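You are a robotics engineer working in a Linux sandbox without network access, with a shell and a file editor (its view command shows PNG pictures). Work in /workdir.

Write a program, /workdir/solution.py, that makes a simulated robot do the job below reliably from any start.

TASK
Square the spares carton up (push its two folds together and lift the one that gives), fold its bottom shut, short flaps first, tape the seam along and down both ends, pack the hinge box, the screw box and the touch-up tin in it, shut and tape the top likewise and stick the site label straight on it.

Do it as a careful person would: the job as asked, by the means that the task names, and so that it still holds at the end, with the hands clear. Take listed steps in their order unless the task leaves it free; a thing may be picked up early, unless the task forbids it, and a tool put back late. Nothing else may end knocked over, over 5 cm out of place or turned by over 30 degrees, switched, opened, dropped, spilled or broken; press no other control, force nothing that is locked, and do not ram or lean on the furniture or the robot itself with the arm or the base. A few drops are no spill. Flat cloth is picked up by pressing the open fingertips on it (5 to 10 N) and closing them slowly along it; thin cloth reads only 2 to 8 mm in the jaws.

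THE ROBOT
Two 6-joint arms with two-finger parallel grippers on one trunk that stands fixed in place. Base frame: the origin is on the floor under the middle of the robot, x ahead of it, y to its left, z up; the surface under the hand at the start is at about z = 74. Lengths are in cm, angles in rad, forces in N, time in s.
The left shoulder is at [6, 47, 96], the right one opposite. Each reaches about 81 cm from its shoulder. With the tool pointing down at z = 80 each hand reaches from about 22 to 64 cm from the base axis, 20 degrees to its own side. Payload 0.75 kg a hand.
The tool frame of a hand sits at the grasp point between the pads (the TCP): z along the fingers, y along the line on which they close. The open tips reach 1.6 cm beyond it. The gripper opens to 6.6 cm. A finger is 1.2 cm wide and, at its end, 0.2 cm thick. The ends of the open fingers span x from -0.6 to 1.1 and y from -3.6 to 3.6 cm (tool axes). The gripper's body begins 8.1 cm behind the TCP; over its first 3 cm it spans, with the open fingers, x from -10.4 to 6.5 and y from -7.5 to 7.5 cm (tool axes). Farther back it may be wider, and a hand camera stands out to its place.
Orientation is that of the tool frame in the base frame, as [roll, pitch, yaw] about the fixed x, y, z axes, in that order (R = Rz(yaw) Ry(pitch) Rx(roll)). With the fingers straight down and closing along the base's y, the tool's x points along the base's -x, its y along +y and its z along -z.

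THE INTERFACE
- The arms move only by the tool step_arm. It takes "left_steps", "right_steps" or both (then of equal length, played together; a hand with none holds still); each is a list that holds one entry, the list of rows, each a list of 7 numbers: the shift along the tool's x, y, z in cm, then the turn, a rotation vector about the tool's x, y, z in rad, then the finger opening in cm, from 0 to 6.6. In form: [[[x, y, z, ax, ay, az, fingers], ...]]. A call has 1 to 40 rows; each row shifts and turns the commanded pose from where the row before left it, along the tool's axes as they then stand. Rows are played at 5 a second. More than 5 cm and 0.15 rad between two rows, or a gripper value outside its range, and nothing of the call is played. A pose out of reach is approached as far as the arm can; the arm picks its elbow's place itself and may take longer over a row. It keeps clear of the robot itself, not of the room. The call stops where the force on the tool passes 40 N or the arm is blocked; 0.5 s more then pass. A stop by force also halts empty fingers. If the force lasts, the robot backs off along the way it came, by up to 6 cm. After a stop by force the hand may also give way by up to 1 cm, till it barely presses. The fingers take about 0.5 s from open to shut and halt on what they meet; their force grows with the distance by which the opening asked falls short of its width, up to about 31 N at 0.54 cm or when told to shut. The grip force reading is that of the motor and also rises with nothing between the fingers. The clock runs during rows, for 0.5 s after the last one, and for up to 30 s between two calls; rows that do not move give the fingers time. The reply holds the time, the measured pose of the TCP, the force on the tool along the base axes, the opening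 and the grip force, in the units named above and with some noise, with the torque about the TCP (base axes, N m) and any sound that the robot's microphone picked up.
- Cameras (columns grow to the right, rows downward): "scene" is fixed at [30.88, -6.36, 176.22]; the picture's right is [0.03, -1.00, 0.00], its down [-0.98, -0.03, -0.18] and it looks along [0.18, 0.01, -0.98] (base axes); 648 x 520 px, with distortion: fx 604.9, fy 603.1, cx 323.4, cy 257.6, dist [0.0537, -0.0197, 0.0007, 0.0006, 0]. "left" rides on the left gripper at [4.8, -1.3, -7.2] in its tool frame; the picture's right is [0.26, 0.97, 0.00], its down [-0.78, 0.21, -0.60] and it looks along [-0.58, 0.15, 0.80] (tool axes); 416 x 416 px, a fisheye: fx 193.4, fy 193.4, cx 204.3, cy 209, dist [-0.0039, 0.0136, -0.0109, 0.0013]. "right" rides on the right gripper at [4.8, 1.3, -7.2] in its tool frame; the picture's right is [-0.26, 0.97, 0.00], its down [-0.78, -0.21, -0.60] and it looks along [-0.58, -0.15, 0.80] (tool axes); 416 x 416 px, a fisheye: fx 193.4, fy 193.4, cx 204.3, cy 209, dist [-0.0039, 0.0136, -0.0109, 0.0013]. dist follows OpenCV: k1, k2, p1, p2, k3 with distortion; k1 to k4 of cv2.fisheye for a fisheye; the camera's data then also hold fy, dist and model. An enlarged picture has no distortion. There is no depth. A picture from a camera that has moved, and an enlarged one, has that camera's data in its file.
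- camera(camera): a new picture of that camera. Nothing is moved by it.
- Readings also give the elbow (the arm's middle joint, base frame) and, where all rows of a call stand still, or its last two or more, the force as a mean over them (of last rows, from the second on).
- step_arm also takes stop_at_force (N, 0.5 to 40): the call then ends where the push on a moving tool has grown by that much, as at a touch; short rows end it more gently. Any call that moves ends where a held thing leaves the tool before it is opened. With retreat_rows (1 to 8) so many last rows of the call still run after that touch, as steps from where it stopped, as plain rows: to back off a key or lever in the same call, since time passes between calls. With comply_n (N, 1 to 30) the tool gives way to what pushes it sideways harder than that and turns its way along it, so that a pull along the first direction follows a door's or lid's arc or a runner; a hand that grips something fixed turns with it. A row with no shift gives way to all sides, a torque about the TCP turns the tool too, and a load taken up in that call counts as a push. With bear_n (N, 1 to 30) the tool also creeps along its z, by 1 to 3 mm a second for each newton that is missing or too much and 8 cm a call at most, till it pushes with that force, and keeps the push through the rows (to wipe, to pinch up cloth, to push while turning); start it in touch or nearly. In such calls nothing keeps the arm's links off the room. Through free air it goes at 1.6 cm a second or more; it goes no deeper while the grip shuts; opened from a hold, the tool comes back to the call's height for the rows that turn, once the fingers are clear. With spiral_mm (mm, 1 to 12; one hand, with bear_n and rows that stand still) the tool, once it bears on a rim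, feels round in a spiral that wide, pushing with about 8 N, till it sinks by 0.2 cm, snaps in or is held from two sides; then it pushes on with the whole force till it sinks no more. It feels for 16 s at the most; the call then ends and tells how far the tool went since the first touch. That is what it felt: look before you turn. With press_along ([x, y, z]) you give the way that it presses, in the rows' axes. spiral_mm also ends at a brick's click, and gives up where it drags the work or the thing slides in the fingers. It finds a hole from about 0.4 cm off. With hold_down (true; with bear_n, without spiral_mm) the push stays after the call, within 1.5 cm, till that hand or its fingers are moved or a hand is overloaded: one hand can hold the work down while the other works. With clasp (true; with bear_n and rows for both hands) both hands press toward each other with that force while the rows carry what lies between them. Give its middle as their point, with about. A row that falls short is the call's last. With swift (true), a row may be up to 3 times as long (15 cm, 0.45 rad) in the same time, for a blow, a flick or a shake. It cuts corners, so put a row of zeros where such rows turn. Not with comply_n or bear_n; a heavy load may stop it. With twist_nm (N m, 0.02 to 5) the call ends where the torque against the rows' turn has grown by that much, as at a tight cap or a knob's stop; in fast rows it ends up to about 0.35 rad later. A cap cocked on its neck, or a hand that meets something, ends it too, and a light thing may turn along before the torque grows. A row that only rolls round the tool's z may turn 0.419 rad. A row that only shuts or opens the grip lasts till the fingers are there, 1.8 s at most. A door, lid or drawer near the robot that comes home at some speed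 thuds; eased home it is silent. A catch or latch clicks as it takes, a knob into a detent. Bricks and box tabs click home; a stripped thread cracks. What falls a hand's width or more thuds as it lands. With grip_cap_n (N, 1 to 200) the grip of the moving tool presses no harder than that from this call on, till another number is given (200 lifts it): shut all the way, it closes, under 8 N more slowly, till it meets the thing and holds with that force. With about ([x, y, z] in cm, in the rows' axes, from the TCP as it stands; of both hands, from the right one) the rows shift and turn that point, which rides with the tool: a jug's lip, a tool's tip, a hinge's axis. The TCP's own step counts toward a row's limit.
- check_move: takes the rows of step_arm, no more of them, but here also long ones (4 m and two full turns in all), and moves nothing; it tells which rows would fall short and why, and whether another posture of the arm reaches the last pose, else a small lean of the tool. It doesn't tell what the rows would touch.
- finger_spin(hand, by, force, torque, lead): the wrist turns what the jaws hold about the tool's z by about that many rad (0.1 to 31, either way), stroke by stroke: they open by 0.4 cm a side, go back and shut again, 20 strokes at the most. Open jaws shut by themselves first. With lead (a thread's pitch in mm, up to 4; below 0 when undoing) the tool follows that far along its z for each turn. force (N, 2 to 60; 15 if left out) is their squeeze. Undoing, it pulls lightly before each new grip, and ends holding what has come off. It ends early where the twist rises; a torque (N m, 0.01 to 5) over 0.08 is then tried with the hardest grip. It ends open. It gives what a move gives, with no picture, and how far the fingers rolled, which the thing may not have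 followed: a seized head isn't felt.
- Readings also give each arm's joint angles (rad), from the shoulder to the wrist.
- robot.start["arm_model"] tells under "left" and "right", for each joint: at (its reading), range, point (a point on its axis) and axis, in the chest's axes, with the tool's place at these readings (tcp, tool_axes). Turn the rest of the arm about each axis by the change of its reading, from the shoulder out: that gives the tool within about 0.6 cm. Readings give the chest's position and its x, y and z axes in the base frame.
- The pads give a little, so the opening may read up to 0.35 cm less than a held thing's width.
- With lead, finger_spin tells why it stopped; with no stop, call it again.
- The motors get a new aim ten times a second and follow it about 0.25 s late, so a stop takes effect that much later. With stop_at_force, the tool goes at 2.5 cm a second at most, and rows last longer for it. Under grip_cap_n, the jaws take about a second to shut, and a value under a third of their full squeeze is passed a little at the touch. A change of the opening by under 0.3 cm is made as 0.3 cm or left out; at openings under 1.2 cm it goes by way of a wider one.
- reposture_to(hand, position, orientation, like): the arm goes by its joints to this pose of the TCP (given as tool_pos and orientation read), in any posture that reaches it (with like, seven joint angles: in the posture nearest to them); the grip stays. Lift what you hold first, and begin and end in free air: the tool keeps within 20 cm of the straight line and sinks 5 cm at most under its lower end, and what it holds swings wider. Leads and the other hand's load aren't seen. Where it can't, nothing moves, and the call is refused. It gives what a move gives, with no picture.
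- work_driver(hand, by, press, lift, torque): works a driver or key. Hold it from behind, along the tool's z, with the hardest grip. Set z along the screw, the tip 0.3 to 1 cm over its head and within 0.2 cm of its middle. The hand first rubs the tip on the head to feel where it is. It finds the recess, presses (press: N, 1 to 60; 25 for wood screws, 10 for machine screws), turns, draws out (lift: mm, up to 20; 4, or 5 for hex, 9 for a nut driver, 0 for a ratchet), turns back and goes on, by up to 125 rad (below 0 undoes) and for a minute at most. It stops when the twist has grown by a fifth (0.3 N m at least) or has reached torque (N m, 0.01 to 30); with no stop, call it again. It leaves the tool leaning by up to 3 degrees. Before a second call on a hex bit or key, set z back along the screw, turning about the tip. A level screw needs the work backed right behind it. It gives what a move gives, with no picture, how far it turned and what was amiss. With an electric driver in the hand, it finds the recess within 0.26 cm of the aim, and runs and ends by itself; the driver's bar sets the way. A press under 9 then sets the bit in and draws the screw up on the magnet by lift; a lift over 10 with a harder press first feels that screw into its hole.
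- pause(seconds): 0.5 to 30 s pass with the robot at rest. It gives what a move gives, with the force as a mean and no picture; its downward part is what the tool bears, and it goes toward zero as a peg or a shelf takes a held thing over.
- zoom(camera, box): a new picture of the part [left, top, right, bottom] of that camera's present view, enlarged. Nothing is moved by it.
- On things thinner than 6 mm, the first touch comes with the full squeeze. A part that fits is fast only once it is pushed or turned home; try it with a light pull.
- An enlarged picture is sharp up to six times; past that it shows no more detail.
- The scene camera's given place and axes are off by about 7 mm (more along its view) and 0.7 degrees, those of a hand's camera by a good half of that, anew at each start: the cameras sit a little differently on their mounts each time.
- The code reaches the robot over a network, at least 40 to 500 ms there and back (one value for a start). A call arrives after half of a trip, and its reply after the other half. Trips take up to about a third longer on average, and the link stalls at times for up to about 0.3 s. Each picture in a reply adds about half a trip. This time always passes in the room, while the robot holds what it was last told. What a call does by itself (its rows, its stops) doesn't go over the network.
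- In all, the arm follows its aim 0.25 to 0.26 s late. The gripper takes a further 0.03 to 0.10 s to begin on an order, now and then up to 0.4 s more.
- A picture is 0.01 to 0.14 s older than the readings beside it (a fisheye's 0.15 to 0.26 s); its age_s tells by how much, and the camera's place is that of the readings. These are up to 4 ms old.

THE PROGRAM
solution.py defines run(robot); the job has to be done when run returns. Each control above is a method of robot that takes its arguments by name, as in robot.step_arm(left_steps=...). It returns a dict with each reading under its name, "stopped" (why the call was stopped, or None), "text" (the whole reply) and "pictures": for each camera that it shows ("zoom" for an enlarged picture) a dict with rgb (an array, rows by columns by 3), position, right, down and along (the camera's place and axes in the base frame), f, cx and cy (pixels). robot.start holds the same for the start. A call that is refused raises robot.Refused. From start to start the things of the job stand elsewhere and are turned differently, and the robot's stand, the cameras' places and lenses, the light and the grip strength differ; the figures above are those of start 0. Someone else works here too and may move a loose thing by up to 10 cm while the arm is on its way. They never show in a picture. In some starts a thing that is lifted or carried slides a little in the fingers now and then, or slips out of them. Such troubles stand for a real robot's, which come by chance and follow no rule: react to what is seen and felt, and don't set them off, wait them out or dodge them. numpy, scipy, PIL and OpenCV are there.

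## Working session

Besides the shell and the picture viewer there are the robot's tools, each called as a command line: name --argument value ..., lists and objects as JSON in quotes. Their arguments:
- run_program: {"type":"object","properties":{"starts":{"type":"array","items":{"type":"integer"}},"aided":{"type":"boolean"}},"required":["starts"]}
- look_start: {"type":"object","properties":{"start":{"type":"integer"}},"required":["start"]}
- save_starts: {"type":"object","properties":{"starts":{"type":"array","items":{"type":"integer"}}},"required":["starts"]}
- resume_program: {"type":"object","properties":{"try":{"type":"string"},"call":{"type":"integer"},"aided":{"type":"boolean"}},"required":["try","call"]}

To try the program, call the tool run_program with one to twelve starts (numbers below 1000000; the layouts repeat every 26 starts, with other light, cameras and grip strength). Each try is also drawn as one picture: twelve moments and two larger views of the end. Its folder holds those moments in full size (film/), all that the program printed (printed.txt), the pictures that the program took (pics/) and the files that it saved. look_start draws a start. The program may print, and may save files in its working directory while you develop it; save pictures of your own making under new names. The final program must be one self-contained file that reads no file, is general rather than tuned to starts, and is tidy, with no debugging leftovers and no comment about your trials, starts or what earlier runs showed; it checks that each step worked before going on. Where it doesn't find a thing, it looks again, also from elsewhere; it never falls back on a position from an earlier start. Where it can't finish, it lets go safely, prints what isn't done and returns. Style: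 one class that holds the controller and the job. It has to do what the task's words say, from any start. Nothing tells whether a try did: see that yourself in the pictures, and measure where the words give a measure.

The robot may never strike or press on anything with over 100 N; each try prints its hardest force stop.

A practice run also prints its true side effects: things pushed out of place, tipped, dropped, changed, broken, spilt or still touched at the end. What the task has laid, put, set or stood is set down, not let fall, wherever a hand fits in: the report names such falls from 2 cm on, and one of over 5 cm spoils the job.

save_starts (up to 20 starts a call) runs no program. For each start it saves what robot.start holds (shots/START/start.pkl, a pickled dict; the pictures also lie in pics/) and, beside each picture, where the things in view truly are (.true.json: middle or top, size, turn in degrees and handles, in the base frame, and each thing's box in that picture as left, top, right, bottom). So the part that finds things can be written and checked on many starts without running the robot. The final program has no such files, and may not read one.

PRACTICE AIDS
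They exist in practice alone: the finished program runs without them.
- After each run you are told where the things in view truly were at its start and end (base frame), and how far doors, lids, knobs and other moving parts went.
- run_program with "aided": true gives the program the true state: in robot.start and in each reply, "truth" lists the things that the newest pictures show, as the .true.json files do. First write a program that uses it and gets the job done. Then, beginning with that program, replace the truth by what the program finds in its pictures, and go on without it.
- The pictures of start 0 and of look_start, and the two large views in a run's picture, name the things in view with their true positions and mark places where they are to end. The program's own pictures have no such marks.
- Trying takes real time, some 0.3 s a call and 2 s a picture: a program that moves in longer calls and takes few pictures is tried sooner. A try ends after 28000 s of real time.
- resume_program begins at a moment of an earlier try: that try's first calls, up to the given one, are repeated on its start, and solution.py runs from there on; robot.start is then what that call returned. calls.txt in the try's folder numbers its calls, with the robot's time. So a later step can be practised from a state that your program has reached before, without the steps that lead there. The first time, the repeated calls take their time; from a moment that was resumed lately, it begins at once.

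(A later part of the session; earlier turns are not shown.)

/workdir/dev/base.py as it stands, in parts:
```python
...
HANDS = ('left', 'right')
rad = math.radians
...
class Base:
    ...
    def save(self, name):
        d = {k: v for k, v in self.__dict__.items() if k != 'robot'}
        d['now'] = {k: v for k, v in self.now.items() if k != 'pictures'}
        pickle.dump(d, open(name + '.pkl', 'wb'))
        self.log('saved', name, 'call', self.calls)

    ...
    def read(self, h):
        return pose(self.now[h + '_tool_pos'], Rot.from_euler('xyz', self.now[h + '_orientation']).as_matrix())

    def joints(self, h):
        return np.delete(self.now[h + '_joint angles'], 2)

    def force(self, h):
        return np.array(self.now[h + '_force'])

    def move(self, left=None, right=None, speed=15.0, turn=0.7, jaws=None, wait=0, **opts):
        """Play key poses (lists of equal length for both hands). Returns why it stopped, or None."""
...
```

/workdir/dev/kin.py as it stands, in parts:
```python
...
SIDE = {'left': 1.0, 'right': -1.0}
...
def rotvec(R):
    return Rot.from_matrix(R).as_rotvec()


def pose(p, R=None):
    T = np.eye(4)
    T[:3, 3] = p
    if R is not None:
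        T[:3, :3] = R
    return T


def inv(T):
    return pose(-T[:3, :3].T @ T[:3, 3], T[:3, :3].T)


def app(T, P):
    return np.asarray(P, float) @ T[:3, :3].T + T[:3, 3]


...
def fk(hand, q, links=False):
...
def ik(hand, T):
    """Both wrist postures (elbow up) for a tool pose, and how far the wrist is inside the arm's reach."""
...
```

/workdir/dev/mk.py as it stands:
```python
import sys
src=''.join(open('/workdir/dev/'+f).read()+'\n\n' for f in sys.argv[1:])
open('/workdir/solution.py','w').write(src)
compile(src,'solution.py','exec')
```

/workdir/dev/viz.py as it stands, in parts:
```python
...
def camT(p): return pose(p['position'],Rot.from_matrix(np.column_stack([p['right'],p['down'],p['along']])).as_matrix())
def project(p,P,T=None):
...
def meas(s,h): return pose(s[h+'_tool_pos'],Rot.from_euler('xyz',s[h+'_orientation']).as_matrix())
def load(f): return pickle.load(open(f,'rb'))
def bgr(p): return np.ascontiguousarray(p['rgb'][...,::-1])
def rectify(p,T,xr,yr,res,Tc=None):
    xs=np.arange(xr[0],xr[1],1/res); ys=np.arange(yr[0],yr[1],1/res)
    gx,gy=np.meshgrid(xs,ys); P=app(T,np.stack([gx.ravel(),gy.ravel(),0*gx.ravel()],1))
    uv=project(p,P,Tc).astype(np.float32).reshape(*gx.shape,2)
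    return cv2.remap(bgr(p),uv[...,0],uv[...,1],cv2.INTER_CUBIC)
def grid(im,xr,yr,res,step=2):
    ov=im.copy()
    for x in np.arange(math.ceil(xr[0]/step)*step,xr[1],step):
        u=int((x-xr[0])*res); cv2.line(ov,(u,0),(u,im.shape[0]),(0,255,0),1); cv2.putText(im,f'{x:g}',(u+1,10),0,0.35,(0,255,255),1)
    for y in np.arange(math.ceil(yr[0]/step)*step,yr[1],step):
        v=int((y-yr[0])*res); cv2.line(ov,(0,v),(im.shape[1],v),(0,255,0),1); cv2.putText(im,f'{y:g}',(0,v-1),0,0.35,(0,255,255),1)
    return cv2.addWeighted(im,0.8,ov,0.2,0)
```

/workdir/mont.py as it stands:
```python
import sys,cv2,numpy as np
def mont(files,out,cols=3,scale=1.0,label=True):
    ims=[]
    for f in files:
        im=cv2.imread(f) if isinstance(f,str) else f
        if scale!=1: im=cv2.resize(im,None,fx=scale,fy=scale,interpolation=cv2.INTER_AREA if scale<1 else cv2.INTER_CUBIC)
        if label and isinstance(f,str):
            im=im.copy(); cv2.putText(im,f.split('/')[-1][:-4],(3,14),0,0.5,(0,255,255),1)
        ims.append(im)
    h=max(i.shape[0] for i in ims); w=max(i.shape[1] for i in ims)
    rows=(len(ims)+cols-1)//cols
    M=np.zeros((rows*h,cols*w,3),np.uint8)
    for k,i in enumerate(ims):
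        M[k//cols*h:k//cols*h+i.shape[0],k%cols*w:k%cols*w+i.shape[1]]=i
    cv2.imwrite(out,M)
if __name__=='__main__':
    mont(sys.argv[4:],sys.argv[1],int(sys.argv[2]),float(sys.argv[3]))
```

View /tmp/a.png

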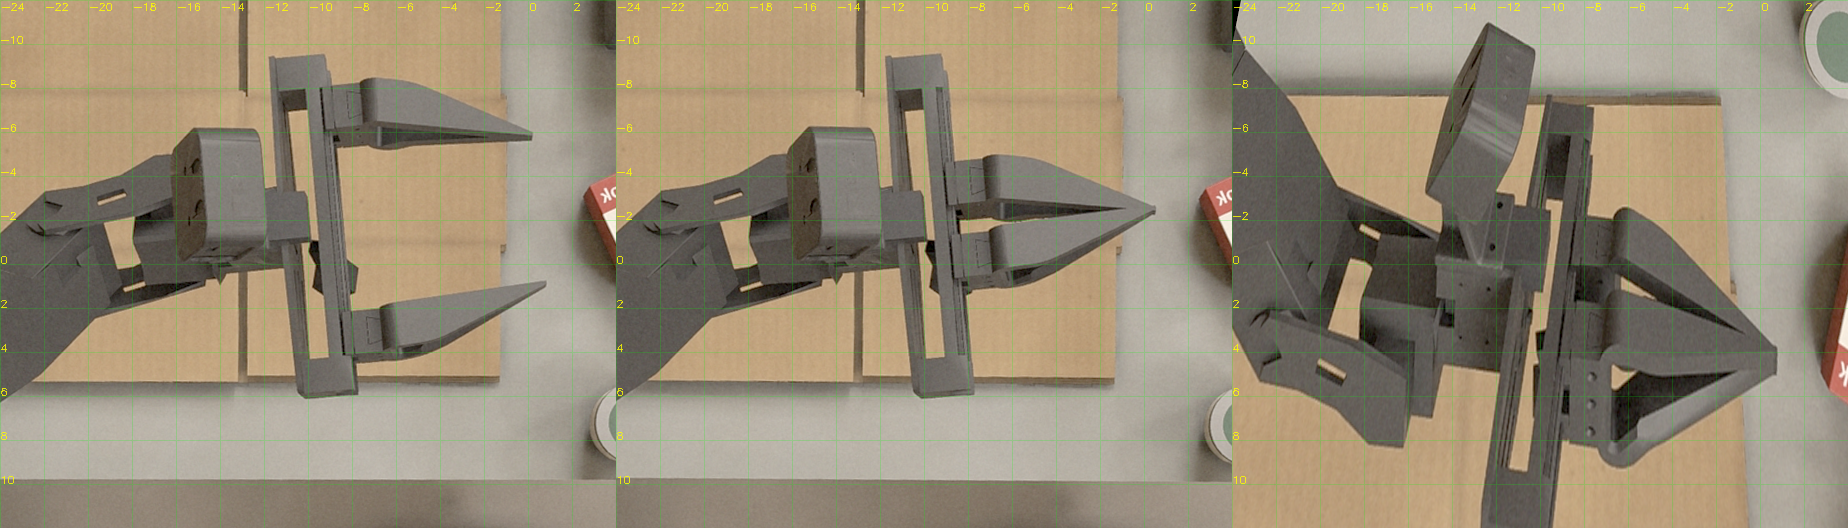

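```bash
cd /workdir/dev; grep -A1 shape ../runs/007_start0/log.txt | cut -c1-200; cat > calib.py <<'EOF'
from viz import *
from scipy.optimize import least_squares
from scipy.ndimage import map_coordinates
# flat carton outline, top-visible edges; frame origin front wall centre on table; (u,v,w)
def outline():
    E=[]
    def seg(a,b,n): E.append((np.array(a,float),np.array(b,float),np.array(n,float)))
    seg((-13.7,-5.5,1.4),(-13.7,-28.5,1.4),(-1,0,0)); seg((13.7,-5.5,1.4),(13.7,-28.5,1.4),(1,0,0))
    seg((-13.7,11.5,0.4),(-13.7,-4,0.4),(-1,0,0)); seg((13.7,11.5,0.4),(13.7,-4,0.4),(1,0,0))
    seg((-4.5,12,0.8),(4.5,12,0.8),(0,1,0)); seg((-4.5,-29,1.4),(4.5,-29,1.4),(0,-1,0))
    for s in (1,-1):
        seg((s*5.5,11.75,0.8),(s*13,11.75,0.8),(0,1,0)); seg((s*5.5,-28.75,1.4),(s*13,-28.75,1.4),(0,-1,0))
    return E
def brown(p):
    im=cv2.GaussianBlur(p['rgb'].astype(np.float32),(0,0),0.7)+3
    return (im[...,0]-im[...,2])/(im[...,0]+im[...,2]), im.mean(2)
def fit(p,O,T0,show=None):
    B,L=brown(p); T=T0.copy()
    P=[];N=[]
    for a,b,n in outline():
        for t in np.linspace(0,1,int(np.linalg.norm(b-a)/0.5)): P.append(a+t*(b-a)); N.append(n)
    P=app(O,np.array(P)); N=np.array(N)@O[:3,:3].T; D=np.cross(N,Z)
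    for R in (30,20,12,6,3,3):
        uv=project(p,P,T); t=project(p,P+0.1*D,T)-uv; n=np.column_stack([t[:,1],-t[:,0]]); n/=np.linalg.norm(n,axis=1)[:,None]
        n*=np.sign(((project(p,P+0.1*N,T)-uv)*n).sum(1))[:,None]
        s=np.arange(-R-3,R+3.01,0.5); Q=uv[:,None]+s[None,:,None]*n[:,None]
        b=map_coordinates(B,[Q[...,1],Q[...,0]],order=1); l=map_coordinates(L,[Q[...,1],Q[...,0]],order=1)
        g=(b[:,4:-8]-b[:,8:-4])*(l[:,:-12]>60)*(l[:,12:]>60)
        k=g.argmax(1); ok=(g.max(1)>0.08)&(np.hypot(*(uv-[p['cx'],p['cy']]).T)<(190 if p.get('model')=='fisheye' else 999))
        q=uv+s[6:-6][k][:,None]*n
        def mk(x): return pose(T[:3,3]+x[:3],Rot.from_rotvec(x[3:]).as_matrix()@T[:3,:3])
        r=least_squares(lambda x:np.r_[((project(p,P[ok],mk(x))-q[ok])*n[ok]).sum(1),x[:3]*0.1,x[3:]*2],np.zeros(6),loss='soft_l1' if R>10 else 'cauchy',f_scale=max(0.7,R/10))
        T=mk(r.x)
    cov=np.linalg.inv(r.jac.T@r.jac)
    if show is not None:
        im=bgr(p)
        for a in project(p,P,T0): cv2.circle(im,tuple(a.astype(int)),1,(0,0,255),-1)
        for a in project(p,P,T): cv2.circle(im,tuple(a.astype(int)),1,(0,255,0),-1)
        show.append(im)
    return T,ok.sum(),np.median(abs(r.fun[:-6])),np.sqrt(np.diag(cov))
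if __name__=='__main__':
  O=pose([50,-11.5,74]); res={}
  for run in ('007_start0','007_start26'):
    show=[]
    for f in sorted(glob.glob(f'../runs/{run}/dump/*.pkl')):
        d=load(f); h=d['cam']
        if h=='zoom': continue
        T0=camT(d['pic']); T,n,e,sd=fit(d['pic'],O,T0,show if h!='scene' else None)
        if h=='scene': print('scene',T[:3,3]-T0[:3,3],np.degrees(rotvec(T[:3,:3]@T0[:3,:3].T))); continue
        M=meas(d['now'],h); Tt=T@inv(T0)@M; q=np.delete(d['now'][h+'_joint angles'],2)
        qt=min(ik(h,Tt)[0],key=lambda a:abs(a-q).sum()); q0=min(ik(h,M)[0],key=lambda a:abs(a-q).sum())
        print(h[0],n,f'{e:.1f} {sd[:3].max():.1f}','q',q,'dp',Tt[:3,3]-M[:3,3],'dR(tool)',np.degrees(rotvec(M[:3,:3].T@Tt[:3,:3])).round(1),'dq',np.degrees(qt-q0).round(1))
        res.setdefault((run,h),[]).append((q,M,Tt,sd))
    mont(show[::2],f'/tmp/{run}.png',6,0.75)
  pickle.dump(res,open('/tmp/cal.pkl','wb'))
EOF
python3 calib.py
```

```text
[3] shape L p[ 30.3  39.9 105. ] e[ 0.3 -0.1 -0. ] F[ 4.5 -1.8 -0.2] w6.6 R p[ 40.   -0.1 105. ] e[-0.  -0.1 -0. ] F[-5.5 -4.   1.6] w6.6
[ 0.67  0.42  1.7   1.96  1.01 -2.23]
[5] shape L p[ 30.3  39.9 105. ] e[ 0.3 -0.1 -0. ] F[ 4.8 -1.   0.9] w6.6 R p[ 40.1  -0.1 105.1] e[ 0.1 -0.1  0.1] F[-3.3 -2.2  0.5] w0.0
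[ 0.67  0.42  1.7   1.97  1.01 -2.24]
--
[7] shape L p[ 30.3  39.9 105. ] e[ 0.3 -0.1 -0. ] F[ 4.8 -1.1  1.6] w6.6 R p[ 40.   -0.  105.3] e[-0.  -0.   0.3] F[-4.9 -4.6  0.1] w0.0
[ 0.67  0.43  1.69  1.95  1.01 -3.06]
scene [ 0.69 -2.82  0.97] [1.16 0.41 0.41]
r 0 nan 10.0 q [ 0.79  0.39  1.68  1.96  0.9  -3.06] dp [ 0. -0.  0.] dR(tool) [-0. -0.  0.] dq [ 0.  0.  0. -0.  0.  0.]
r 0 nan 10.0 q [ 0.76  0.96  1.22  1.68  1.44 -2.77] dp [-0. -0.  0.] dR(tool) [-0.  0.  0.] dq [ 0. -0.  0.  0.  0. -0.]
r 0 nan 10.0 q [ 0.64  0.92  1.07  1.59  1.38 -3.06] dp [ 0. -0.  0.] dR(tool) [-0.  0.  0.] dq [0. 0. 0. 0. 0. 0.]
r 0 nan 10.0 q [ 0.64  0.91  1.07  1.59  1.37 -3.07] dp [-0.  0.  0.] dR(tool) [ 0. -0. -0.] dq [ 0. -0.  0.  0. -0.  0.]
r 0 nan 10.0 q [ 0.6   1.24  0.25  1.41  1.5  -2.55] dp [0. 0. 0.] dR(tool) [ 0. -0. -0.] dq [ 0.  0.  0.  0. -0. -0.]
r 0 nan 10.0 q [ 0.66  0.98  1.04  1.62  1.25 -3.05] dp [ 0. -0.  0.] dR(tool) [ 0.  0. -0.] dq [-0.  0. -0. -0.  0.  0.]
r 0 nan 10.0 q [ 0.61  1.21  0.23  1.42  1.51 -2.4 ] dp [ 0. -0. -0.] dR(tool) [-0.  0.  0.] dq [-0.  0.  0.  0.  0. -0.]
r 0 nan 10.0 q [ 0.61  1.21  0.24  1.41  1.51 -2.38] dp [ 0. -0.  0.] dR(tool) [ 0.  0. -0.] dq [ 0.  0.  0.  0. -0.  0.]
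r 0 nan 10.0 q [ 0.61  1.2   0.27  1.52  1.45 -2.07] dp [0. 0. 0.] dR(tool) [ 0. -0.  0.] dq [ 0.  0.  0.  0. -0.  0.]
r 0 nan 10.0 q [ 0.7   0.75  1.3   1.87  1.31 -3.06] dp [0. 0. 0.] dR(tool) [-0. -0.  0.] dq [ 0. -0. -0. -0. -0.  0.]
r 0 nan 10.0 q [ 0.62  1.23  0.32  1.79  1.4  -1.99] dp [ 0.  0. -0.] dR(tool) [ 0.  0. -0.] dq [ 0.  0.  0.  0. -0.  0.]
r 0 nan 10.0 q [ 0.71  1.23  0.52  1.96  1.35 -2.39] dp [ 0. -0.  0.] dR(tool) [-0. -0.  0.] dq [-0.  0. -0. -0.  0.  0.]
l 161 0.5 0.4 q [0.88 0.39 1.74 0.7  0.58 0.28] dp [ 0.09 -2.2  -6.09] dR(tool) [-3.5 -8.3  1.4] dq [  5.6   7.5   0.5  -9.4 -15.7   9.6]
l 120 0.5 0.8 q [0.81 0.73 1.01 0.21 1.16 0.41] dp [-3.98 -1.71 -8.23] dR(tool) [-10.7 -18.9   1.1] dq [ 12.1  -1.5  22.  -32.6 -28.8  31.8]
l 97 1.0 0.9 q [0.81 0.46 1.4  0.12 0.93 0.57] dp [ -2.36  -4.8  -15.19] dR(tool) [ -8.8 -31.   -1.2] dq [ 17.4  17.4  11.4 -79.3 -20.6  87.5]
l 189 0.4 0.2 q [ 1.15  0.72  1.06 -0.18  0.98  1.38] dp [-0.23  0.44  0.58] dR(tool) [-0.4  1.7 -4. ] dq [-0.6 -1.   0.3  2.3  1.3  2.1]
l 220 0.0 0.3 q [0.61 0.59 1.25 0.65 0.9  1.01] dp [-0.22 -0.04  0.91] dR(tool) [-0.3  1.4 -3.1] dq [-0.3 -0.3 -1.1  0.8  2.2  3. ]
l 72 0.9 0.8 q [ 0.91  0.64  1.31 -0.04  0.6   0.43] dp [14.82 -0.67 -9.65] dR(tool) [ 7.2  5.1 -2.9] dq [-13.3  42.3 -64.1  18.5  26.6 -18.6]
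l 151 0.5 0.4 q [ 0.73  0.44  1.71  0.84  0.54 -0.41] dp [-1.83 -3.93 -7.26] dR(tool) [ -3.7 -11.6   6.2] dq [  9.    8.8   5.7  69.2 -21.  -70.5]
l 104 0.2 7.4 q [0.87 0.55 1.27 0.01 0.94 1.6 ] dp [17.52 -0.91 -0.54] dR(tool) [-30.4  26.5 -12.9] dq [-17.6  37.4 -61.8  28.6  59.4  -1.5]
l 135 0.5 1.0 q [0.83 0.27 1.66 0.23 0.93 0.54] dp [-2.18 -4.9  -6.32] dR(tool) [ -9.7 -10.9  -2.7] dq [ 12.9   9.2  -1.5 -24.3  -8.6  31.1]
l 166 0.7 0.3 q [0.82 0.75 1.12 0.5  1.09 0.25] dp [-1.54 -0.46 -7.22] dR(tool) [ -4.5 -12.7   3.3] dq [  5.5  -1.   16.9  -5.6 -27.7   0.1]
l 156 0.5 0.3 q [0.9  0.47 1.66 0.11 0.56 0.83] dp [-0.39  0.06  0.01] dR(tool) [ 0.4  0.9 -3.7] dq [-0.1 -0.4  0.6  1.9  0.2  2. ]
l 194 0.0 0.3 q [1.02 0.77 0.85 0.24 1.23 1.12] dp [-0.31  0.42  0.81] dR(tool) [ 0.3  1.7 -3.1] dq [-0.6 -1.3  1.1  1.9  0.8  2.1]
scene [ 0.16 -0.93 -0.05] [-0.1   0.69 -0.39]
r 180 0.0 0.2 q [0.56 0.5  1.33 0.04 1.32 0.49] dp [0.49 0.19 0.15] dR(tool) [-4.5  1.3  2.5] dq [-2.   0.4 -0.7  4.7 -0.4 -0.6]
r 172 0.5 0.2 q [ 0.93  0.35  1.82 -0.26  0.44  1.38] dp [ 0.84 -0.86  0.35] dR(tool) [-0.9  1.7  5.2] dq [-2.6 -0.8  0.4  7.5 -0.5 -3.8]
r 200 0.0 0.2 q [ 0.55 -0.05  2.1   0.18  0.84 -0.31] dp [0.74 0.33 0.66] dR(tool) [-2.9 -2.1  4.4] dq [-2.2  0.2 -1.   5.1  0.  -1. ]
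r 125 0.2 147.3 q [ 0.74  0.52  1.38 -0.12  0.8   0.1 ] dp [ -10.56 -182.22   37.98] dR(tool) [-53.5 -10.9   2.7] dq [-119.9   34.6  -68.    13.2  118.6 -129.6]
r 172 0.1 0.2 q [ 0.09  0.14  2.06  0.87  0.99 -1.06] dp [ 1.74 -0.44  1.09] dR(tool) [-0.8 -4.9  3.7] dq [-2.2  0.5 -1.1  4.7  0.1 -0. ]
r 183 0.5 0.4 q [ 0.85  0.2   1.84 -0.01  1.02  0.29] dp [0.34 0.54 0.22] dR(tool) [-3.8  0.5  3.6] dq [-1.8  0.6 -1.2  4.7  0.1 -0.6]
r 180 0.1 0.3 q [ 0.35  0.11  1.93  0.5   0.87 -0.3 ] dp [ 1.23 -0.18  0.86] dR(tool) [-3.  -2.6  4.2] dq [-2.3  0.4 -0.9  5.  -0.  -0.9]
r 225 0.0 0.2 q [ 0.03  0.05  2.13  0.84  1.24 -0.37] dp [ 1.72 -0.13  0.94] dR(tool) [-4.2 -3.7  2.6] dq [-2.1  0.5 -0.7  4.7 -0.4 -0.3]
r 197 0.0 0.2 q [ 0.01  0.07  2.12  0.72  1.18 -0.04] dp [ 1.55 -0.3   0.7 ] dR(tool) [-5.1 -1.9  2.8] dq [-2.5  0.7 -0.6  4.8 -0.3 -1. ]
r 162 0.0 0.2 q [ 0.56  0.52  1.3   0.01  1.29 -0.11] dp [0.47 0.15 0.19] dR(tool) [-4.7 -1.7  2.8] dq [-2.1  0.1 -0.3  5.2 -0.9 -0.7]
r 147 0.0 0.4 q [0.3  0.16 1.81 0.09 0.92 0.56] dp [ 0.29 -0.37  0.2 ] dR(tool) [-3.9  0.   4.2] dq [-2.3 -0.9  1.5  5.1 -2.3 -1.3]
r 135 0.1 0.3 q [ 0.51  0.17  1.93 -0.2   0.76  0.77] dp [ 0.05 -0.65 -0.21] dR(tool) [-3.   0.4  4.4] dq [-2.4 -1.   2.   4.5 -3.1 -1. ]
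l 164 0.4 0.4 q [0.89 0.39 1.72 0.69 0.59 0.29] dp [ 0.11 -2.17 -5.9 ] dR(tool) [-3.3 -7.9  0.9] dq [  5.3   7.3   0.4  -8.4 -15.1   9. ]
l 129 0.5 0.7 q [0.78 0.78 0.79 0.14 1.27 0.3 ] dp [-7.3  -1.98 -5.66] dR(tool) [-11.3 -15.    1. ] dq [ 14.  -10.1  32.1 -28.7 -28.2  29.2]
l 105 0.4 1.8 q [0.81 0.48 1.39 0.11 0.93 0.57] dp [-3.66 -3.87 -2.66] dR(tool) [-11.1  -7.9  -0.8] dq [ 11.8   4.6  -2.3 -21.5   1.   25. ]
l 168 0.4 0.3 q [ 1.14  0.74  1.06 -0.17  0.98  1.37] dp [-0.09  0.3   0.93] dR(tool) [-0.1  2.5 -4.6] dq [-0.9 -0.8 -0.6  3.4  1.9  1.7]
l 203 0.0 0.4 q [0.61 0.63 1.22 0.64 0.91 1.01] dp [-0.06 -0.01  1.04] dR(tool) [ 0.2  1.8 -3.4] dq [-0.6 -0.2 -1.1  1.7  2.2  2.6]
l 99 0.6 0.6 q [ 0.9   0.67  1.29 -0.04  0.62  0.43] dp [-14.01  -1.38  -7.09] dR(tool) [-11.8 -19.1   0.9] dq [ 24.    1.3  22.9 -77.7   0.4  92.8]
l 166 0.5 0.5 q [ 0.73  0.47  1.69  0.81  0.55 -0.39] dp [-1.29 -2.6   0.86] dR(tool) [-8.1  2.2 -1.8] dq [  6.3   1.1  -7.3 -24.8   3.2  29.6]
l 101 0.1 5.6 q [0.86 0.58 1.25 0.01 0.96 1.59] dp [18.02 -0.94 -2.28] dR(tool) [-32.8  29.4 -13.5] dq [-18.   38.6 -60.7  30.4  60.2  -0.9]
l 124 0.5 0.9 q [0.83 0.3  1.65 0.22 0.94 0.53] dp [-2.15 -4.62 -5.47] dR(tool) [-8.4 -9.6 -3.5] dq [ 11.8   7.9  -1.4 -20.8  -8.1  28.1]
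l 166 0.5 0.4 q [0.82 0.76 1.12 0.48 1.1  0.25] dp [-1.57 -1.03 -5.27] dR(tool) [-5.4 -9.3  0.7] dq [  5.4  -0.4  10.7  -8.1 -18.7   5.8]
l 142 0.5 0.3 q [0.89 0.49 1.65 0.11 0.57 0.82] dp [-0.35 -0.17  0.17] dR(tool) [ 0.7  1.2 -4. ] dq [-0.1 -0.2  0.1  2.6  0.4  1.8]
l 189 0.5 0.4 q [1.02 0.8  0.85 0.24 1.24 1.12] dp [-0.04  0.13  1.26] dR(tool) [ 0.4  2.5 -3.8] dq [-0.9  0.1 -2.4  2.6  3.1  2.7]
numpy/_core/fromnumeric.py:3860: RuntimeWarning: Mean of empty slice.
  return _methods._mean(a, axis=axis, dtype=dtype,
numpy/_core/_methods.py:144: RuntimeWarning: invalid value encountered in scalar divide
  ret = ret.dtype.type(ret / rcount)
```

View /tmp/007_start0.png

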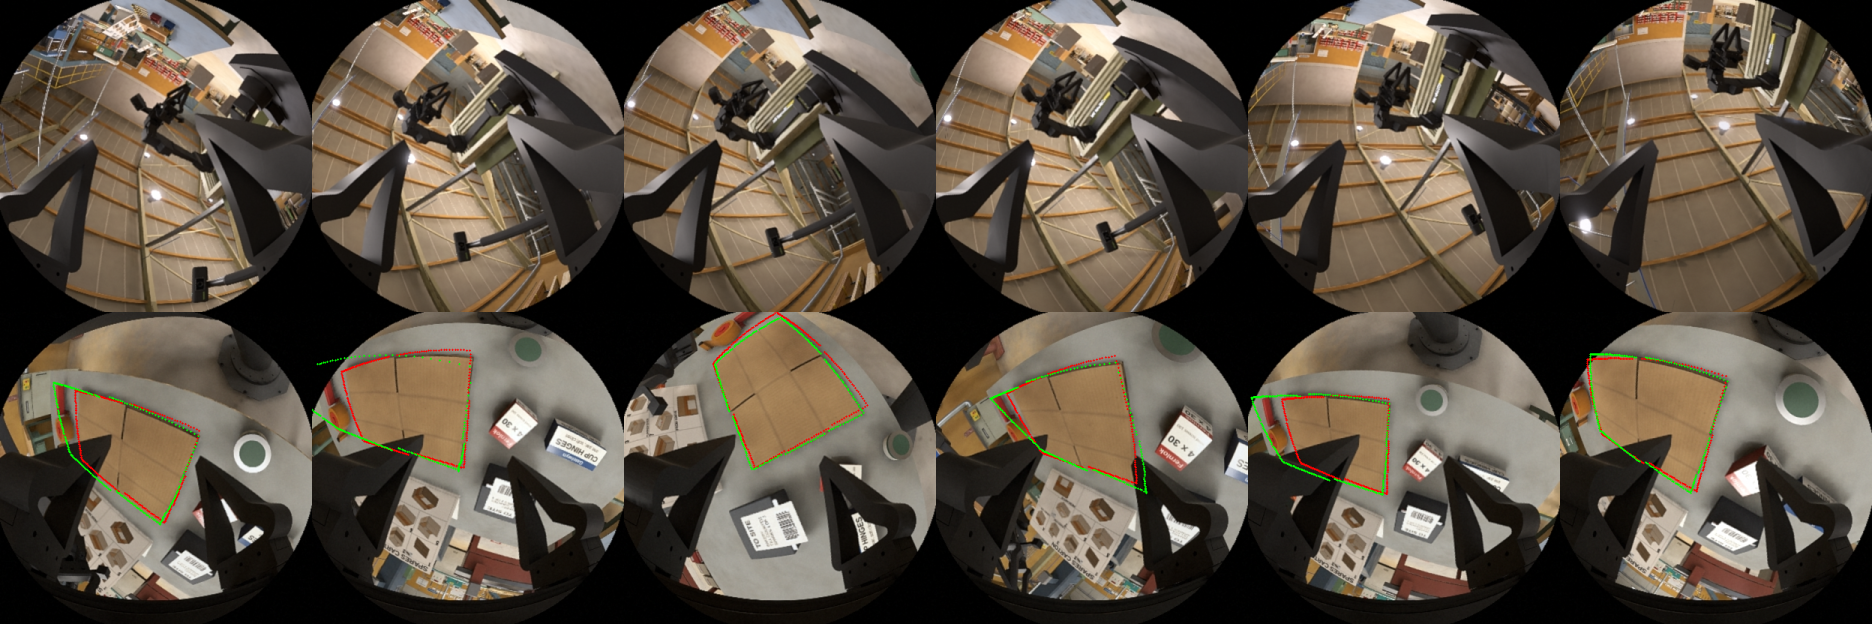

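```bash
cd /workdir/dev
cat > e4.py <<'EOF'
def run(robot):
    b=Base(robot); out=[]
    for q0 in (np.array([0.45,0.35,1.55,0.3,1.1,0.3]),np.array([0.3,-0.3,2.1,0.9,0.6,-0.3])):
        def go(q,n=1,tag=None):
            qs=[b.q+(q-b.q)*(i+1)/n for i in range(n)]
            b.move(left=[fk('left',a) for a in qs],right=[fk('right',a) for a in qs],speed=24)
            b.q=q
            out.append((tag,q,{h:(b.joints(h),b.read(h),b.force(h),np.array(b.now[h+'_torque'])) for h in HANDS}))
        b.move(left=fk('left',q0),right=fk('right',q0)); b.q=q0
        st=0.008
        for k in list(range(1,8))+list(range(6,-8,-1))+list(range(-6,1)):
            go(q0+st*k*np.array([1,1,1,2,2,2]),tag='stair')
        rng=np.random.default_rng(0)
        for k in range(16):
            go(q0+rng.uniform(-0.15,0.15,6)*[1,0.7,0.7,2,2,2],n=[3,6,12][k%3],tag='rand')
    pickle.dump(out,open('fr.pkl','wb'))
EOF
python3 mk.py kin.py base.py e4.py
```

```text
(no output)
```

run_program --starts '[10,1]'

```text
start 10: the program ran to its end; ended at 140 s after 90 calls; force stops 0; side effects: none; picture: runs/008_start10/film.png
truly, at the start (base frame, cm): hinge box middle [45.1, 8.9, 75.8], turned 98.0 degrees; spares carton inside top [40.5, -11.5, 82.8], turned -90.0 degrees; screw box middle [38.4, 25.3, 75.9], turned -87.0 degrees; touch-up tin middle [28.6, 16.1, 76.0], turned -62.0 degrees; site label middle [55.5, 13.0, 81.5], turned -90.0 degrees; spares carton left bottom flap middle [36.0, -8.0, 74.9], turned to 0.0 degrees (shut 90.0, open 0.0); spares carton front bottom flap middle [35.6, -11.5, 74.2], turned to 0.0 degrees (shut 90.0, open 0.0); spares carton left wall middle [45.0, -8.0, 74.9], turned to 2.0 degrees (shut 90.0, open 0.0);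 spares carton back bottom flap middle [35.6, -28.5, 75.2], turned to 0.0 degrees (shut 90.0, open 0.0); spares carton back wall middle [45.0, -28.5, 75.2], turned to 178.0 degrees (shut 90.0, open 0.0); label feeder middle [58.1, 13.0, 77.7], turned -90.0 degrees; spares carton left top flap middle [54.0, -8.0, 74.9], turned to 0.0 degrees (shut 90.0, open 0.0); spares carton front top flap middle [54.4, -11.5, 74.2], turned to 0.0 degrees (shut 90.0, open 0.0); spares carton back top flap middle [54.4, -28.5, 75.2], turned to 0.0 degrees (shut 90.0, open 0.0)
truly, at the end (base frame, cm): spares carton middle [45.0, -11.5, 74.2], turned -90.0 degrees; hinge box middle [45.1, 8.9, 75.8], turned 98.0 degrees; spares carton inside top [40.5, -11.5, 82.8], turned -90.0 degrees; screw box middle [38.4, 25.3, 75.9], turned -87.0 degrees; touch-up tin middle [28.6, 16.1, 76.0], turned -62.0 degrees; site label middle [55.5, 13.0, 81.5], turned -90.0 degrees; spares carton back bottom flap middle [35.6, -28.5, 75.2], turned to 0.0 degrees (shut 90.0, open 0.0); spares carton front bottom flap middle [35.6, -11.5, 74.2], turned to 0.0 degrees (shut 90.0, open 0.0); spares carton left bottom flap middle [36.0, -8.0, 74.9], turned to 0.0 degrees (shut 90.0, open 0.0); spares carton back wall middle [45.0, -28.5, 75.2], turned to 178.0 degrees (shut 90.0, open 0.0); spares carton left wall middle [45.0, -8.0, 74.9], turned to 2.0 degrees (shut 90.0, open 0.0); label feeder middle [58.1, 13.0, 77.7], turned -90.0 degrees; spares carton back top flap middle [54.4, -28.5, 75.2], turned to 0.0 degrees (shut 90.0, open 0.0); spares carton left top flap middle [54.0, -8.0, 74.9], turned to 0.0 degrees (shut 90.0, open 0.0); spares carton front top flap middle [54.4, -11.5, 74.2],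 turned to 0.0 degrees (shut 90.0, open 0.0)
truly, parts that move: spares carton left bottom flap turns from 90 (shut) to 0 (open) degrees: 0 at the start, 0 to 0 on the way, 0 at the end; spares carton front bottom flap turns from 90 (shut) to 0 (open) degrees: 0 at the start, 0 to 0 on the way, 0 at the end; spares carton left wall turns from 90 (shut) to 0 (open) degrees: 2 at the start, 2 to 2 on the way, 2 at the end; spares carton back bottom flap turns from 90 (shut) to 0 (open) degrees: 0 at the start, 0 to 0 on the way, 0 at the end; spares carton back wall turns from 90 (shut) to 0 (open) degrees: 178 at the start, 178 to 178 on the way, 178 at the end; spares carton left top flap turns from 90 (shut) to 0 (open) degrees: 0 at the start, 0 to 0 on the way, 0 at the end; spares carton front top flap turns from 90 (shut) to 0 (open) degrees: 0 at the start, 0 to 0 on the way, 0 at the end; spares carton back top flap turns from 90 (shut) to 0 (open) degrees: 0 at the start, 0 to 0 on the way, 0 at the end

start 1: the program ran to its end; ended at 119 s after 90 calls; force stops 0; side effects: none; picture: runs/008_start1/film.png
truly, at the start (base frame, cm): hinge box middle [38.5, 15.8, 75.8], turned 174.0 degrees; spares carton inside top [40.5, -1.5, 82.8], turned -90.0 degrees; screw box middle [28.6, 33.2, 75.9], turned 3.0 degrees; touch-up tin middle [29.2, 24.1, 76.0], turned 175.0 degrees; site label middle [55.5, 23.0, 81.5], turned -90.0 degrees; spares carton left bottom flap middle [36.0, 2.0, 74.9], turned to 0.0 degrees (shut 90.0, open 0.0); spares carton front bottom flap middle [35.6, -1.5, 74.2], turned to 0.0 degrees (shut 90.0, open 0.0); label feeder middle [58.1, 23.0, 77.7], turned -90.0 degrees; spares carton left wall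 middle [45.0, 2.0, 74.9], turned to 2.0 degrees (shut 90.0, open 0.0); spares carton back bottom flap middle [35.6, -18.5, 75.2], turned to 0.0 degrees (shut 90.0, open 0.0); spares carton back wall middle [45.0, -18.5, 75.2], turned to 178.0 degrees (shut 90.0, open 0.0); spares carton left top flap middle [54.0, 2.0, 74.9], turned to 0.0 degrees (shut 90.0, open 0.0); spares carton front top flap middle [54.4, -1.5, 74.2], turned to 0.0 degrees (shut 90.0, open 0.0); spares carton back top flap middle [54.4, -18.5, 75.2], turned to 0.0 degrees (shut 90.0, open 0.0)
truly, at the end (base frame, cm): hinge box middle [38.5, 15.8, 75.8], turned 174.0 degrees; spares carton inside top [40.5, -1.5, 82.8], turned -90.0 degrees; screw box middle [28.6, 33.2, 75.9], turned 3.0 degrees; touch-up tin middle [29.2, 24.1, 76.0], turned 175.0 degrees; site label middle [55.5, 23.0, 81.5], turned -90.0 degrees; spares carton back bottom flap middle [35.6, -18.5, 75.2], turned to 0.0 degrees (shut 90.0, open 0.0); spares carton back wall middle [45.0, -18.5, 75.2], turned to 178.0 degrees (shut 90.0, open 0.0); spares carton back top flap middle [54.4, -18.5, 75.2], turned to 0.0 degrees (shut 90.0, open 0.0); spares carton left bottom flap middle [36.0, 2.0, 74.9], turned to 0.0 degrees (shut 90.0, open 0.0); spares carton front bottom flap middle [35.6, -1.5, 74.2], turned to 0.0 degrees (shut 90.0, open 0.0); label feeder middle [58.1, 23.0, 77.7], turned -90.0 degrees; spares carton left wall middle [45.0, 2.0, 74.9], turned to 2.0 degrees (shut 90.0, open 0.0); red tape gun middle [45.9, -43.3, 76.9], turned 5.0 degrees; spares carton left top flap middle [54.0, 2.0, 74.9], turned to 0.0 degrees (shut 90.0, open 0.0); spares carton front top flap middle [54.4, -1.5, 74.2], turned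 to 0.0 degrees (shut 90.0, open 0.0)
truly, parts that move: spares carton left bottom flap turns from 90 (shut) to 0 (open) degrees: 0 at the start, 0 to 0 on the way, 0 at the end; spares carton front bottom flap turns from 90 (shut) to 0 (open) degrees: 0 at the start, 0 to 0 on the way, 0 at the end; spares carton left wall turns from 90 (shut) to 0 (open) degrees: 2 at the start, 2 to 2 on the way, 2 at the end; spares carton back bottom flap turns from 90 (shut) to 0 (open) degrees: 0 at the start, 0 to 0 on the way, 0 at the end; spares carton back wall turns from 90 (shut) to 0 (open) degrees: 178 at the start, 178 to 178 on the way, 178 at the end; spares carton left top flap turns from 90 (shut) to 0 (open) degrees: 0 at the start, 0 to 0 on the way, 0 at the end; spares carton front top flap turns from 90 (shut) to 0 (open) degrees: 0 at the start, 0 to 0 on the way, 0 at the end; spares carton back top flap turns from 90 (shut) to 0 (open) degrees: 0 at the start, 0 to 0 on the way, 0 at the end
```

```bash
cd /workdir/dev; cat > /tmp/an.py <<'EOF'
import sys; sys.path.insert(0,'/workdir/dev')
from viz import *
def jac(h,q):
    T=fk(h,q); J=np.zeros((6,6))
    for j in range(6):
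        d=q.copy(); d[j]+=1e-5; U=fk(h,d); J[:3,j]=(U[:3,3]-T[:3,3])/1e-3; J[3:,j]=rotvec(U[:3,:3]@T[:3,:3].T)/1e-5
    return J
for r in sorted(glob.glob('/workdir/runs/008*')):
    o=load(r+'/fr.pkl')
    if r.endswith('10'):
      for i,(tag,q,m) in enumerate(o[:28:2]):
        qm,M,F,Tq=m['right']; print(((q-o[27][1])*1000).round(0)[0],((qm-q)*1000).round(0),(jac('right',qm).T@np.r_[F,Tq]))
    for h in SIDE:
      for part in (slice(28,44),slice(72,88)):
        E=np.array([m[h][0]-q for t,q,m in o])[part]*1000; dq=np.array([q for t,q,m in o]); dq=(dq-np.roll(dq,1,0))[part]
        up=[np.median(E[dq[:,j]>0.03,j]) for j in range(6)]; dn=[np.median(E[dq[:,j]<-0.03,j]) for j in range(6)]
        sd=[np.std(E[dq[:,j]>0.03,j]) for j in range(6)]
        print(r[-2:],h,'up',np.round(up),'dn',np.round(dn),'sd',np.round(sd))
      E=np.array([m[h][0]-q for t,q,m in o]); tau=np.array([jac(h,m[h][0]).T@np.r_[m[h][2],m[h][3]] for t,q,m in o])
      print('   kp',[tuple(np.round(np.r_[np.polyfit(E[:,j],tau[:,j],1),np.corrcoef(E[:,j],tau[:,j])[0,1]],2).tolist()) for j in range(6)])
EOF
python3 /tmp/an.py
```

```text
t1 left up [ -2.  -6. -11.  -5.  -5.  -8.] dn [ 5. 22.  6.  3.  3.  5.] sd [2. 2. 2. 3. 3. 5.]
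t1 left up [-4. -8. -2. -0.  1. -7.] dn [ 4.  8. 13.  8.  6. -0.] sd [4. 2. 2. 6. 3. 4.]
   kp [(7.78, -0.02, 0.1), (72.04, -0.11, 0.85), (74.63, 0.02, 0.78), (-3.41, -0.01, -0.15), (11.53, -0.08, 0.14), (0.79, 0.0, 0.11)]
t1 right up [-5. -6. -4.  7. -5. -9.] dn [ 1. 18. 12. 17.  6. -4.] sd [4. 1. 5. 2. 1. 4.]
t1 right up [-15.  -8.   3.  27.   6. -28.] dn [-10.   4.  23.  35.  15. -26.] sd [3. 2. 3. 9. 5. 6.]
   kp [(12.42, 0.12, 0.21), (69.24, 0.11, 0.79), (78.85, -0.52, 0.73), (-4.02, 0.08, -0.3), (17.89, -0.14, 0.26), (0.25, -0.0, 0.06)]
8.0 [-4. -4. -6.  3.  1. -5.] [ 0.2  -0.68 -0.38  0.04 -0.09 -0.07]
24.0 [-6. -6. -5.  5. -7. -8.] [ 0.32 -1.13 -0.86  0.2  -0.17 -0.05]
40.0 [ 0. -3. -9.  2. -2. -6.] [-0.12 -1.2  -0.97  0.1  -0.26 -0.02]
56.0 [-3. -6. -6.  2. -2. -9.] [-0.35 -1.   -0.83 -0.05 -0.29 -0.05]
40.0 [ 2. 10.  7.  6.  9.  0.] [-0.07  0.71  0.39 -0.03  0.06  0.05]
24.0 [-1. 20.  7. 10.  4. -1.] [-0.03  0.94 -0.06  0.08 -0.37  0.04]
8.0 [ 1. 21.  8. 14.  6. -4.] [-0.33  1.21  0.45 -0.12 -0.1   0.03]
-8.0 [-4. 28.  1. 14. 12. -6.] [-0.05  1.08  0.36 -0.05 -0.1   0.01]
-24.0 [-4. 25.  6. 15.  4. -9.] [-0.59  0.98 -0.07 -0.12 -0.39  0.04]
-40.0 [ 4. 25.  5.  9.  8.  3.] [-0.62  1.5   0.6  -0.23 -0.07  0.03]
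-56.0 [-3. 22. 12. 11.  5. -5.] [-0.02  1.35  0.49  0.04 -0.08  0.05]
-40.0 [-2.  4. -4.  5. -1. -9.] [ 0.11 -0.26 -0.94 -0.01 -0.68 -0.08]
-24.0 [ -2.  -1. -11.   3.   7.  -1.] [-0.   -0.64 -0.01 -0.07  0.18 -0.06]
-8.0 [ -2.  -2. -11.   6.  -2. -10.] [-0.19 -0.8  -0.75 -0.05 -0.3  -0.04]
10 left up [ 0. -5. -9. -1. -7. -7.] dn [ 1. 23.  6. 10.  7.  8.] sd [4. 4. 7. 4. 4. 3.]
10 left up [-10.  -9.  -1.   6.   0. -17.] dn [-2.  8. 14. 19. 12. -7.] sd [ 4.  3.  5. 12.  4. 10.]
   kp [(4.1, -0.06, 0.06), (58.22, -0.01, 0.78), (70.58, -0.04, 0.67), (-0.55, -0.03, -0.03), (14.23, -0.14, 0.2), (0.51, -0.0, 0.1)]
10 right up [-1. -5. -6.  2. -5. -7.] dn [-0. 20. 11. 13.  3. -0.] sd [4. 5. 5. 4. 2. 2.]
10 right up [ -9.  -6.  -1.  19.   1. -16.] dn [ -5.   9.  18.  25.  11. -10.] sd [ 4.  4.  3. 11.  6. 10.]
   kp [(1.39, -0.08, 0.02), (65.39, -0.01, 0.8), (77.36, -0.31, 0.7), (-2.36, 0.01, -0.13), (28.35, -0.17, 0.36), (0.69, 0.0, 0.11)]
```

```bash
cd /workdir/dev; python3 - <<'EOF'
s=open('/tmp/an.py').read()
s=s.replace("    o=load(r+'/fr.pkl')\n","    o=load(r+'/fr.pkl')\n    o=[(t,q,{h:(min(ik(h,m[h][1])[0],key=lambda a:abs(a-q).sum()),)+m[h][1:] for h in m}) for t,q,m in o]\n")
s=s.replace("      print('   kp'","      if 0: print('   kp'")
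open('/tmp/an.py','w').write(s)
EOF
python3 /tmp/an.py; python3 - <<'EOF'
from viz import *
for k in range(0,26,3):
    s=load(f'../shots/{k}/start.pkl'); print(k,s['left_tool_pos'],s['left_orientation'],s['right_tool_pos'],s['right_orientation'])
EOF
```

```text
t1 left up [ -2.  -8. -10.  -7.  -6.  -7.] dn [ 4. 21.  8.  1.  3.  8.] sd [2. 2. 2. 3. 3. 5.]
t1 left up [ -5. -10.  -1.  -1.   2.  -7.] dn [ 4.  6. 15. 10.  7. -1.] sd [4. 2. 2. 8. 3. 4.]
t1 right up [-6. -8. -2.  5. -6. -9.] dn [ 1. 17. 14. 17.  5. -2.] sd [4. 1. 4. 3. 1. 5.]
t1 right up [-15. -11.   6.  27.   6. -28.] dn [-11.   2.  25.  35.  15. -29.] sd [ 3.  2.  3. 11.  5.  7.]
8.0 [-5. -7. -3.  3. -0. -5.] [ 0.2  -0.68 -0.38  0.04 -0.09 -0.07]
24.0 [-6. -7. -4.  4. -6. -6.] [ 0.32 -1.13 -0.86  0.2  -0.17 -0.05]
40.0 [ 1. -5. -7.  3. -4. -7.] [-0.12 -1.2  -0.97  0.1  -0.26 -0.02]
56.0 [-4. -8. -6.  2. -2. -6.] [-0.35 -1.   -0.84 -0.05 -0.29 -0.05]
40.0 [2. 8. 8. 5. 9. 1.] [-0.07  0.71  0.39 -0.03  0.06  0.05]
24.0 [-2. 17.  9. 10.  2.  1.] [-0.03  0.94 -0.05  0.08 -0.37  0.04]
8.0 [ 0. 19.  9. 14.  6. -3.] [-0.33  1.21  0.46 -0.12 -0.1   0.04]
-8.0 [-3. 27.  1. 13. 11. -6.] [-0.05  1.08  0.36 -0.05 -0.1   0.01]
-24.0 [ -3.  21.  10.  16.   2. -10.] [-0.59  0.98 -0.07 -0.12 -0.39  0.04]
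-40.0 [ 3. 22.  8.  8.  6.  4.] [-0.61  1.49  0.6  -0.23 -0.07  0.03]
-56.0 [-3. 19. 15. 12.  3. -6.] [-0.02  1.35  0.49  0.04 -0.08  0.05]
-40.0 [-1.  2. -2.  4. -2. -6.] [ 0.1  -0.26 -0.94 -0.01 -0.68 -0.08]
-24.0 [-2. -4. -8.  1.  6.  1.] [-0.   -0.64 -0.01 -0.07  0.18 -0.06]
-8.0 [ -3.  -3. -10.   7.  -2. -11.] [-0.19 -0.8  -0.75 -0.05 -0.3  -0.04]
10 left up [-0. -7. -7. -3. -8. -6.] dn [ 1. 19.  7.  9.  7.  9.] sd [4. 4. 8. 4. 5. 4.]
10 left up [-10. -10.  -1.   6.  -3. -16.] dn [-3.  6. 16. 18. 10. -4.] sd [ 3.  4.  4. 13.  3. 11.]
10 right up [-2. -7. -6.  1. -4. -6.] dn [-1. 19. 13. 13.  3.  2.] sd [4. 5. 5. 4. 3. 3.]
10 right up [ -9.  -8.   0.  17.   2. -17.] dn [ -5.   7.  19.  25.  11. -10.] sd [ 4.  4.  3. 11.  7. 11.]
0 [32.86, 12.86, 99.59] [3.128, -0.009, 3.138] [33.03, -12.28, 102.45] [-3.128, -0.007, -3.136]
3 [45.33, 30.74, 98.83] [3.136, -0.014, 3.14] [28.17, -6.15, 105.59] [-3.128, -0.009, -3.136]
6 [33.61, 10.63, 97.33] [3.129, -0.011, 3.138] [37.68, -25.94, 100.31] [-3.133, -0.018, -3.138]
9 [37.63, 37.98, 99.39] [3.136, -0.014, 3.142] [35.17, 0.11, 95.12] [-3.126, -0.01, -3.136]
12 [34.82, 69.07, 103.82] [-3.128, -0.028, -3.142] [40.5, -25.6, 102.05] [-3.135, -0.016, -3.138]
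15 [31.53, 16.01, 104.73] [3.128, -0.009, 3.138] [33.03, -12.19, 98.31] [-3.128, -0.009, -3.138]
18 [38.0, 17.19, 98.96] [3.129, -0.011, 3.138] [32.19, -14.38, 101.07] [-3.128, -0.01, -3.138]
21 [34.7, 6.0, 99.79] [3.128, -0.009, 3.138] [34.27, -23.77, 100.69] [-3.133, -0.012, -3.138]
24 [34.23, 23.97, 105.5] [3.129, -0.012, 3.14] [34.18, -8.49, 101.9] [-3.128, -0.01, -3.138]
```

```bash
cd /workdir/dev
python3 - <<'EOF'
from viz import *
ims=[]
for k in range(26):
    s=load(f'../shots/{k}/start.pkl'); p=s['pictures']['scene']
    T=pose([0,0,75],np.column_stack([-Y,-X,-Z]))
    xr,yr=(-50,80),(-90,-10)
    im=grid(rectify(p,T,xr,yr,2.9),xr,yr,2.9,10); cv2.putText(im,str(k),(25,30),0,0.7,(0,0,255),2); ims.append(im)
mont(ims,'/tmp/a.png',5)
EOF
```

```text
(no output)
```

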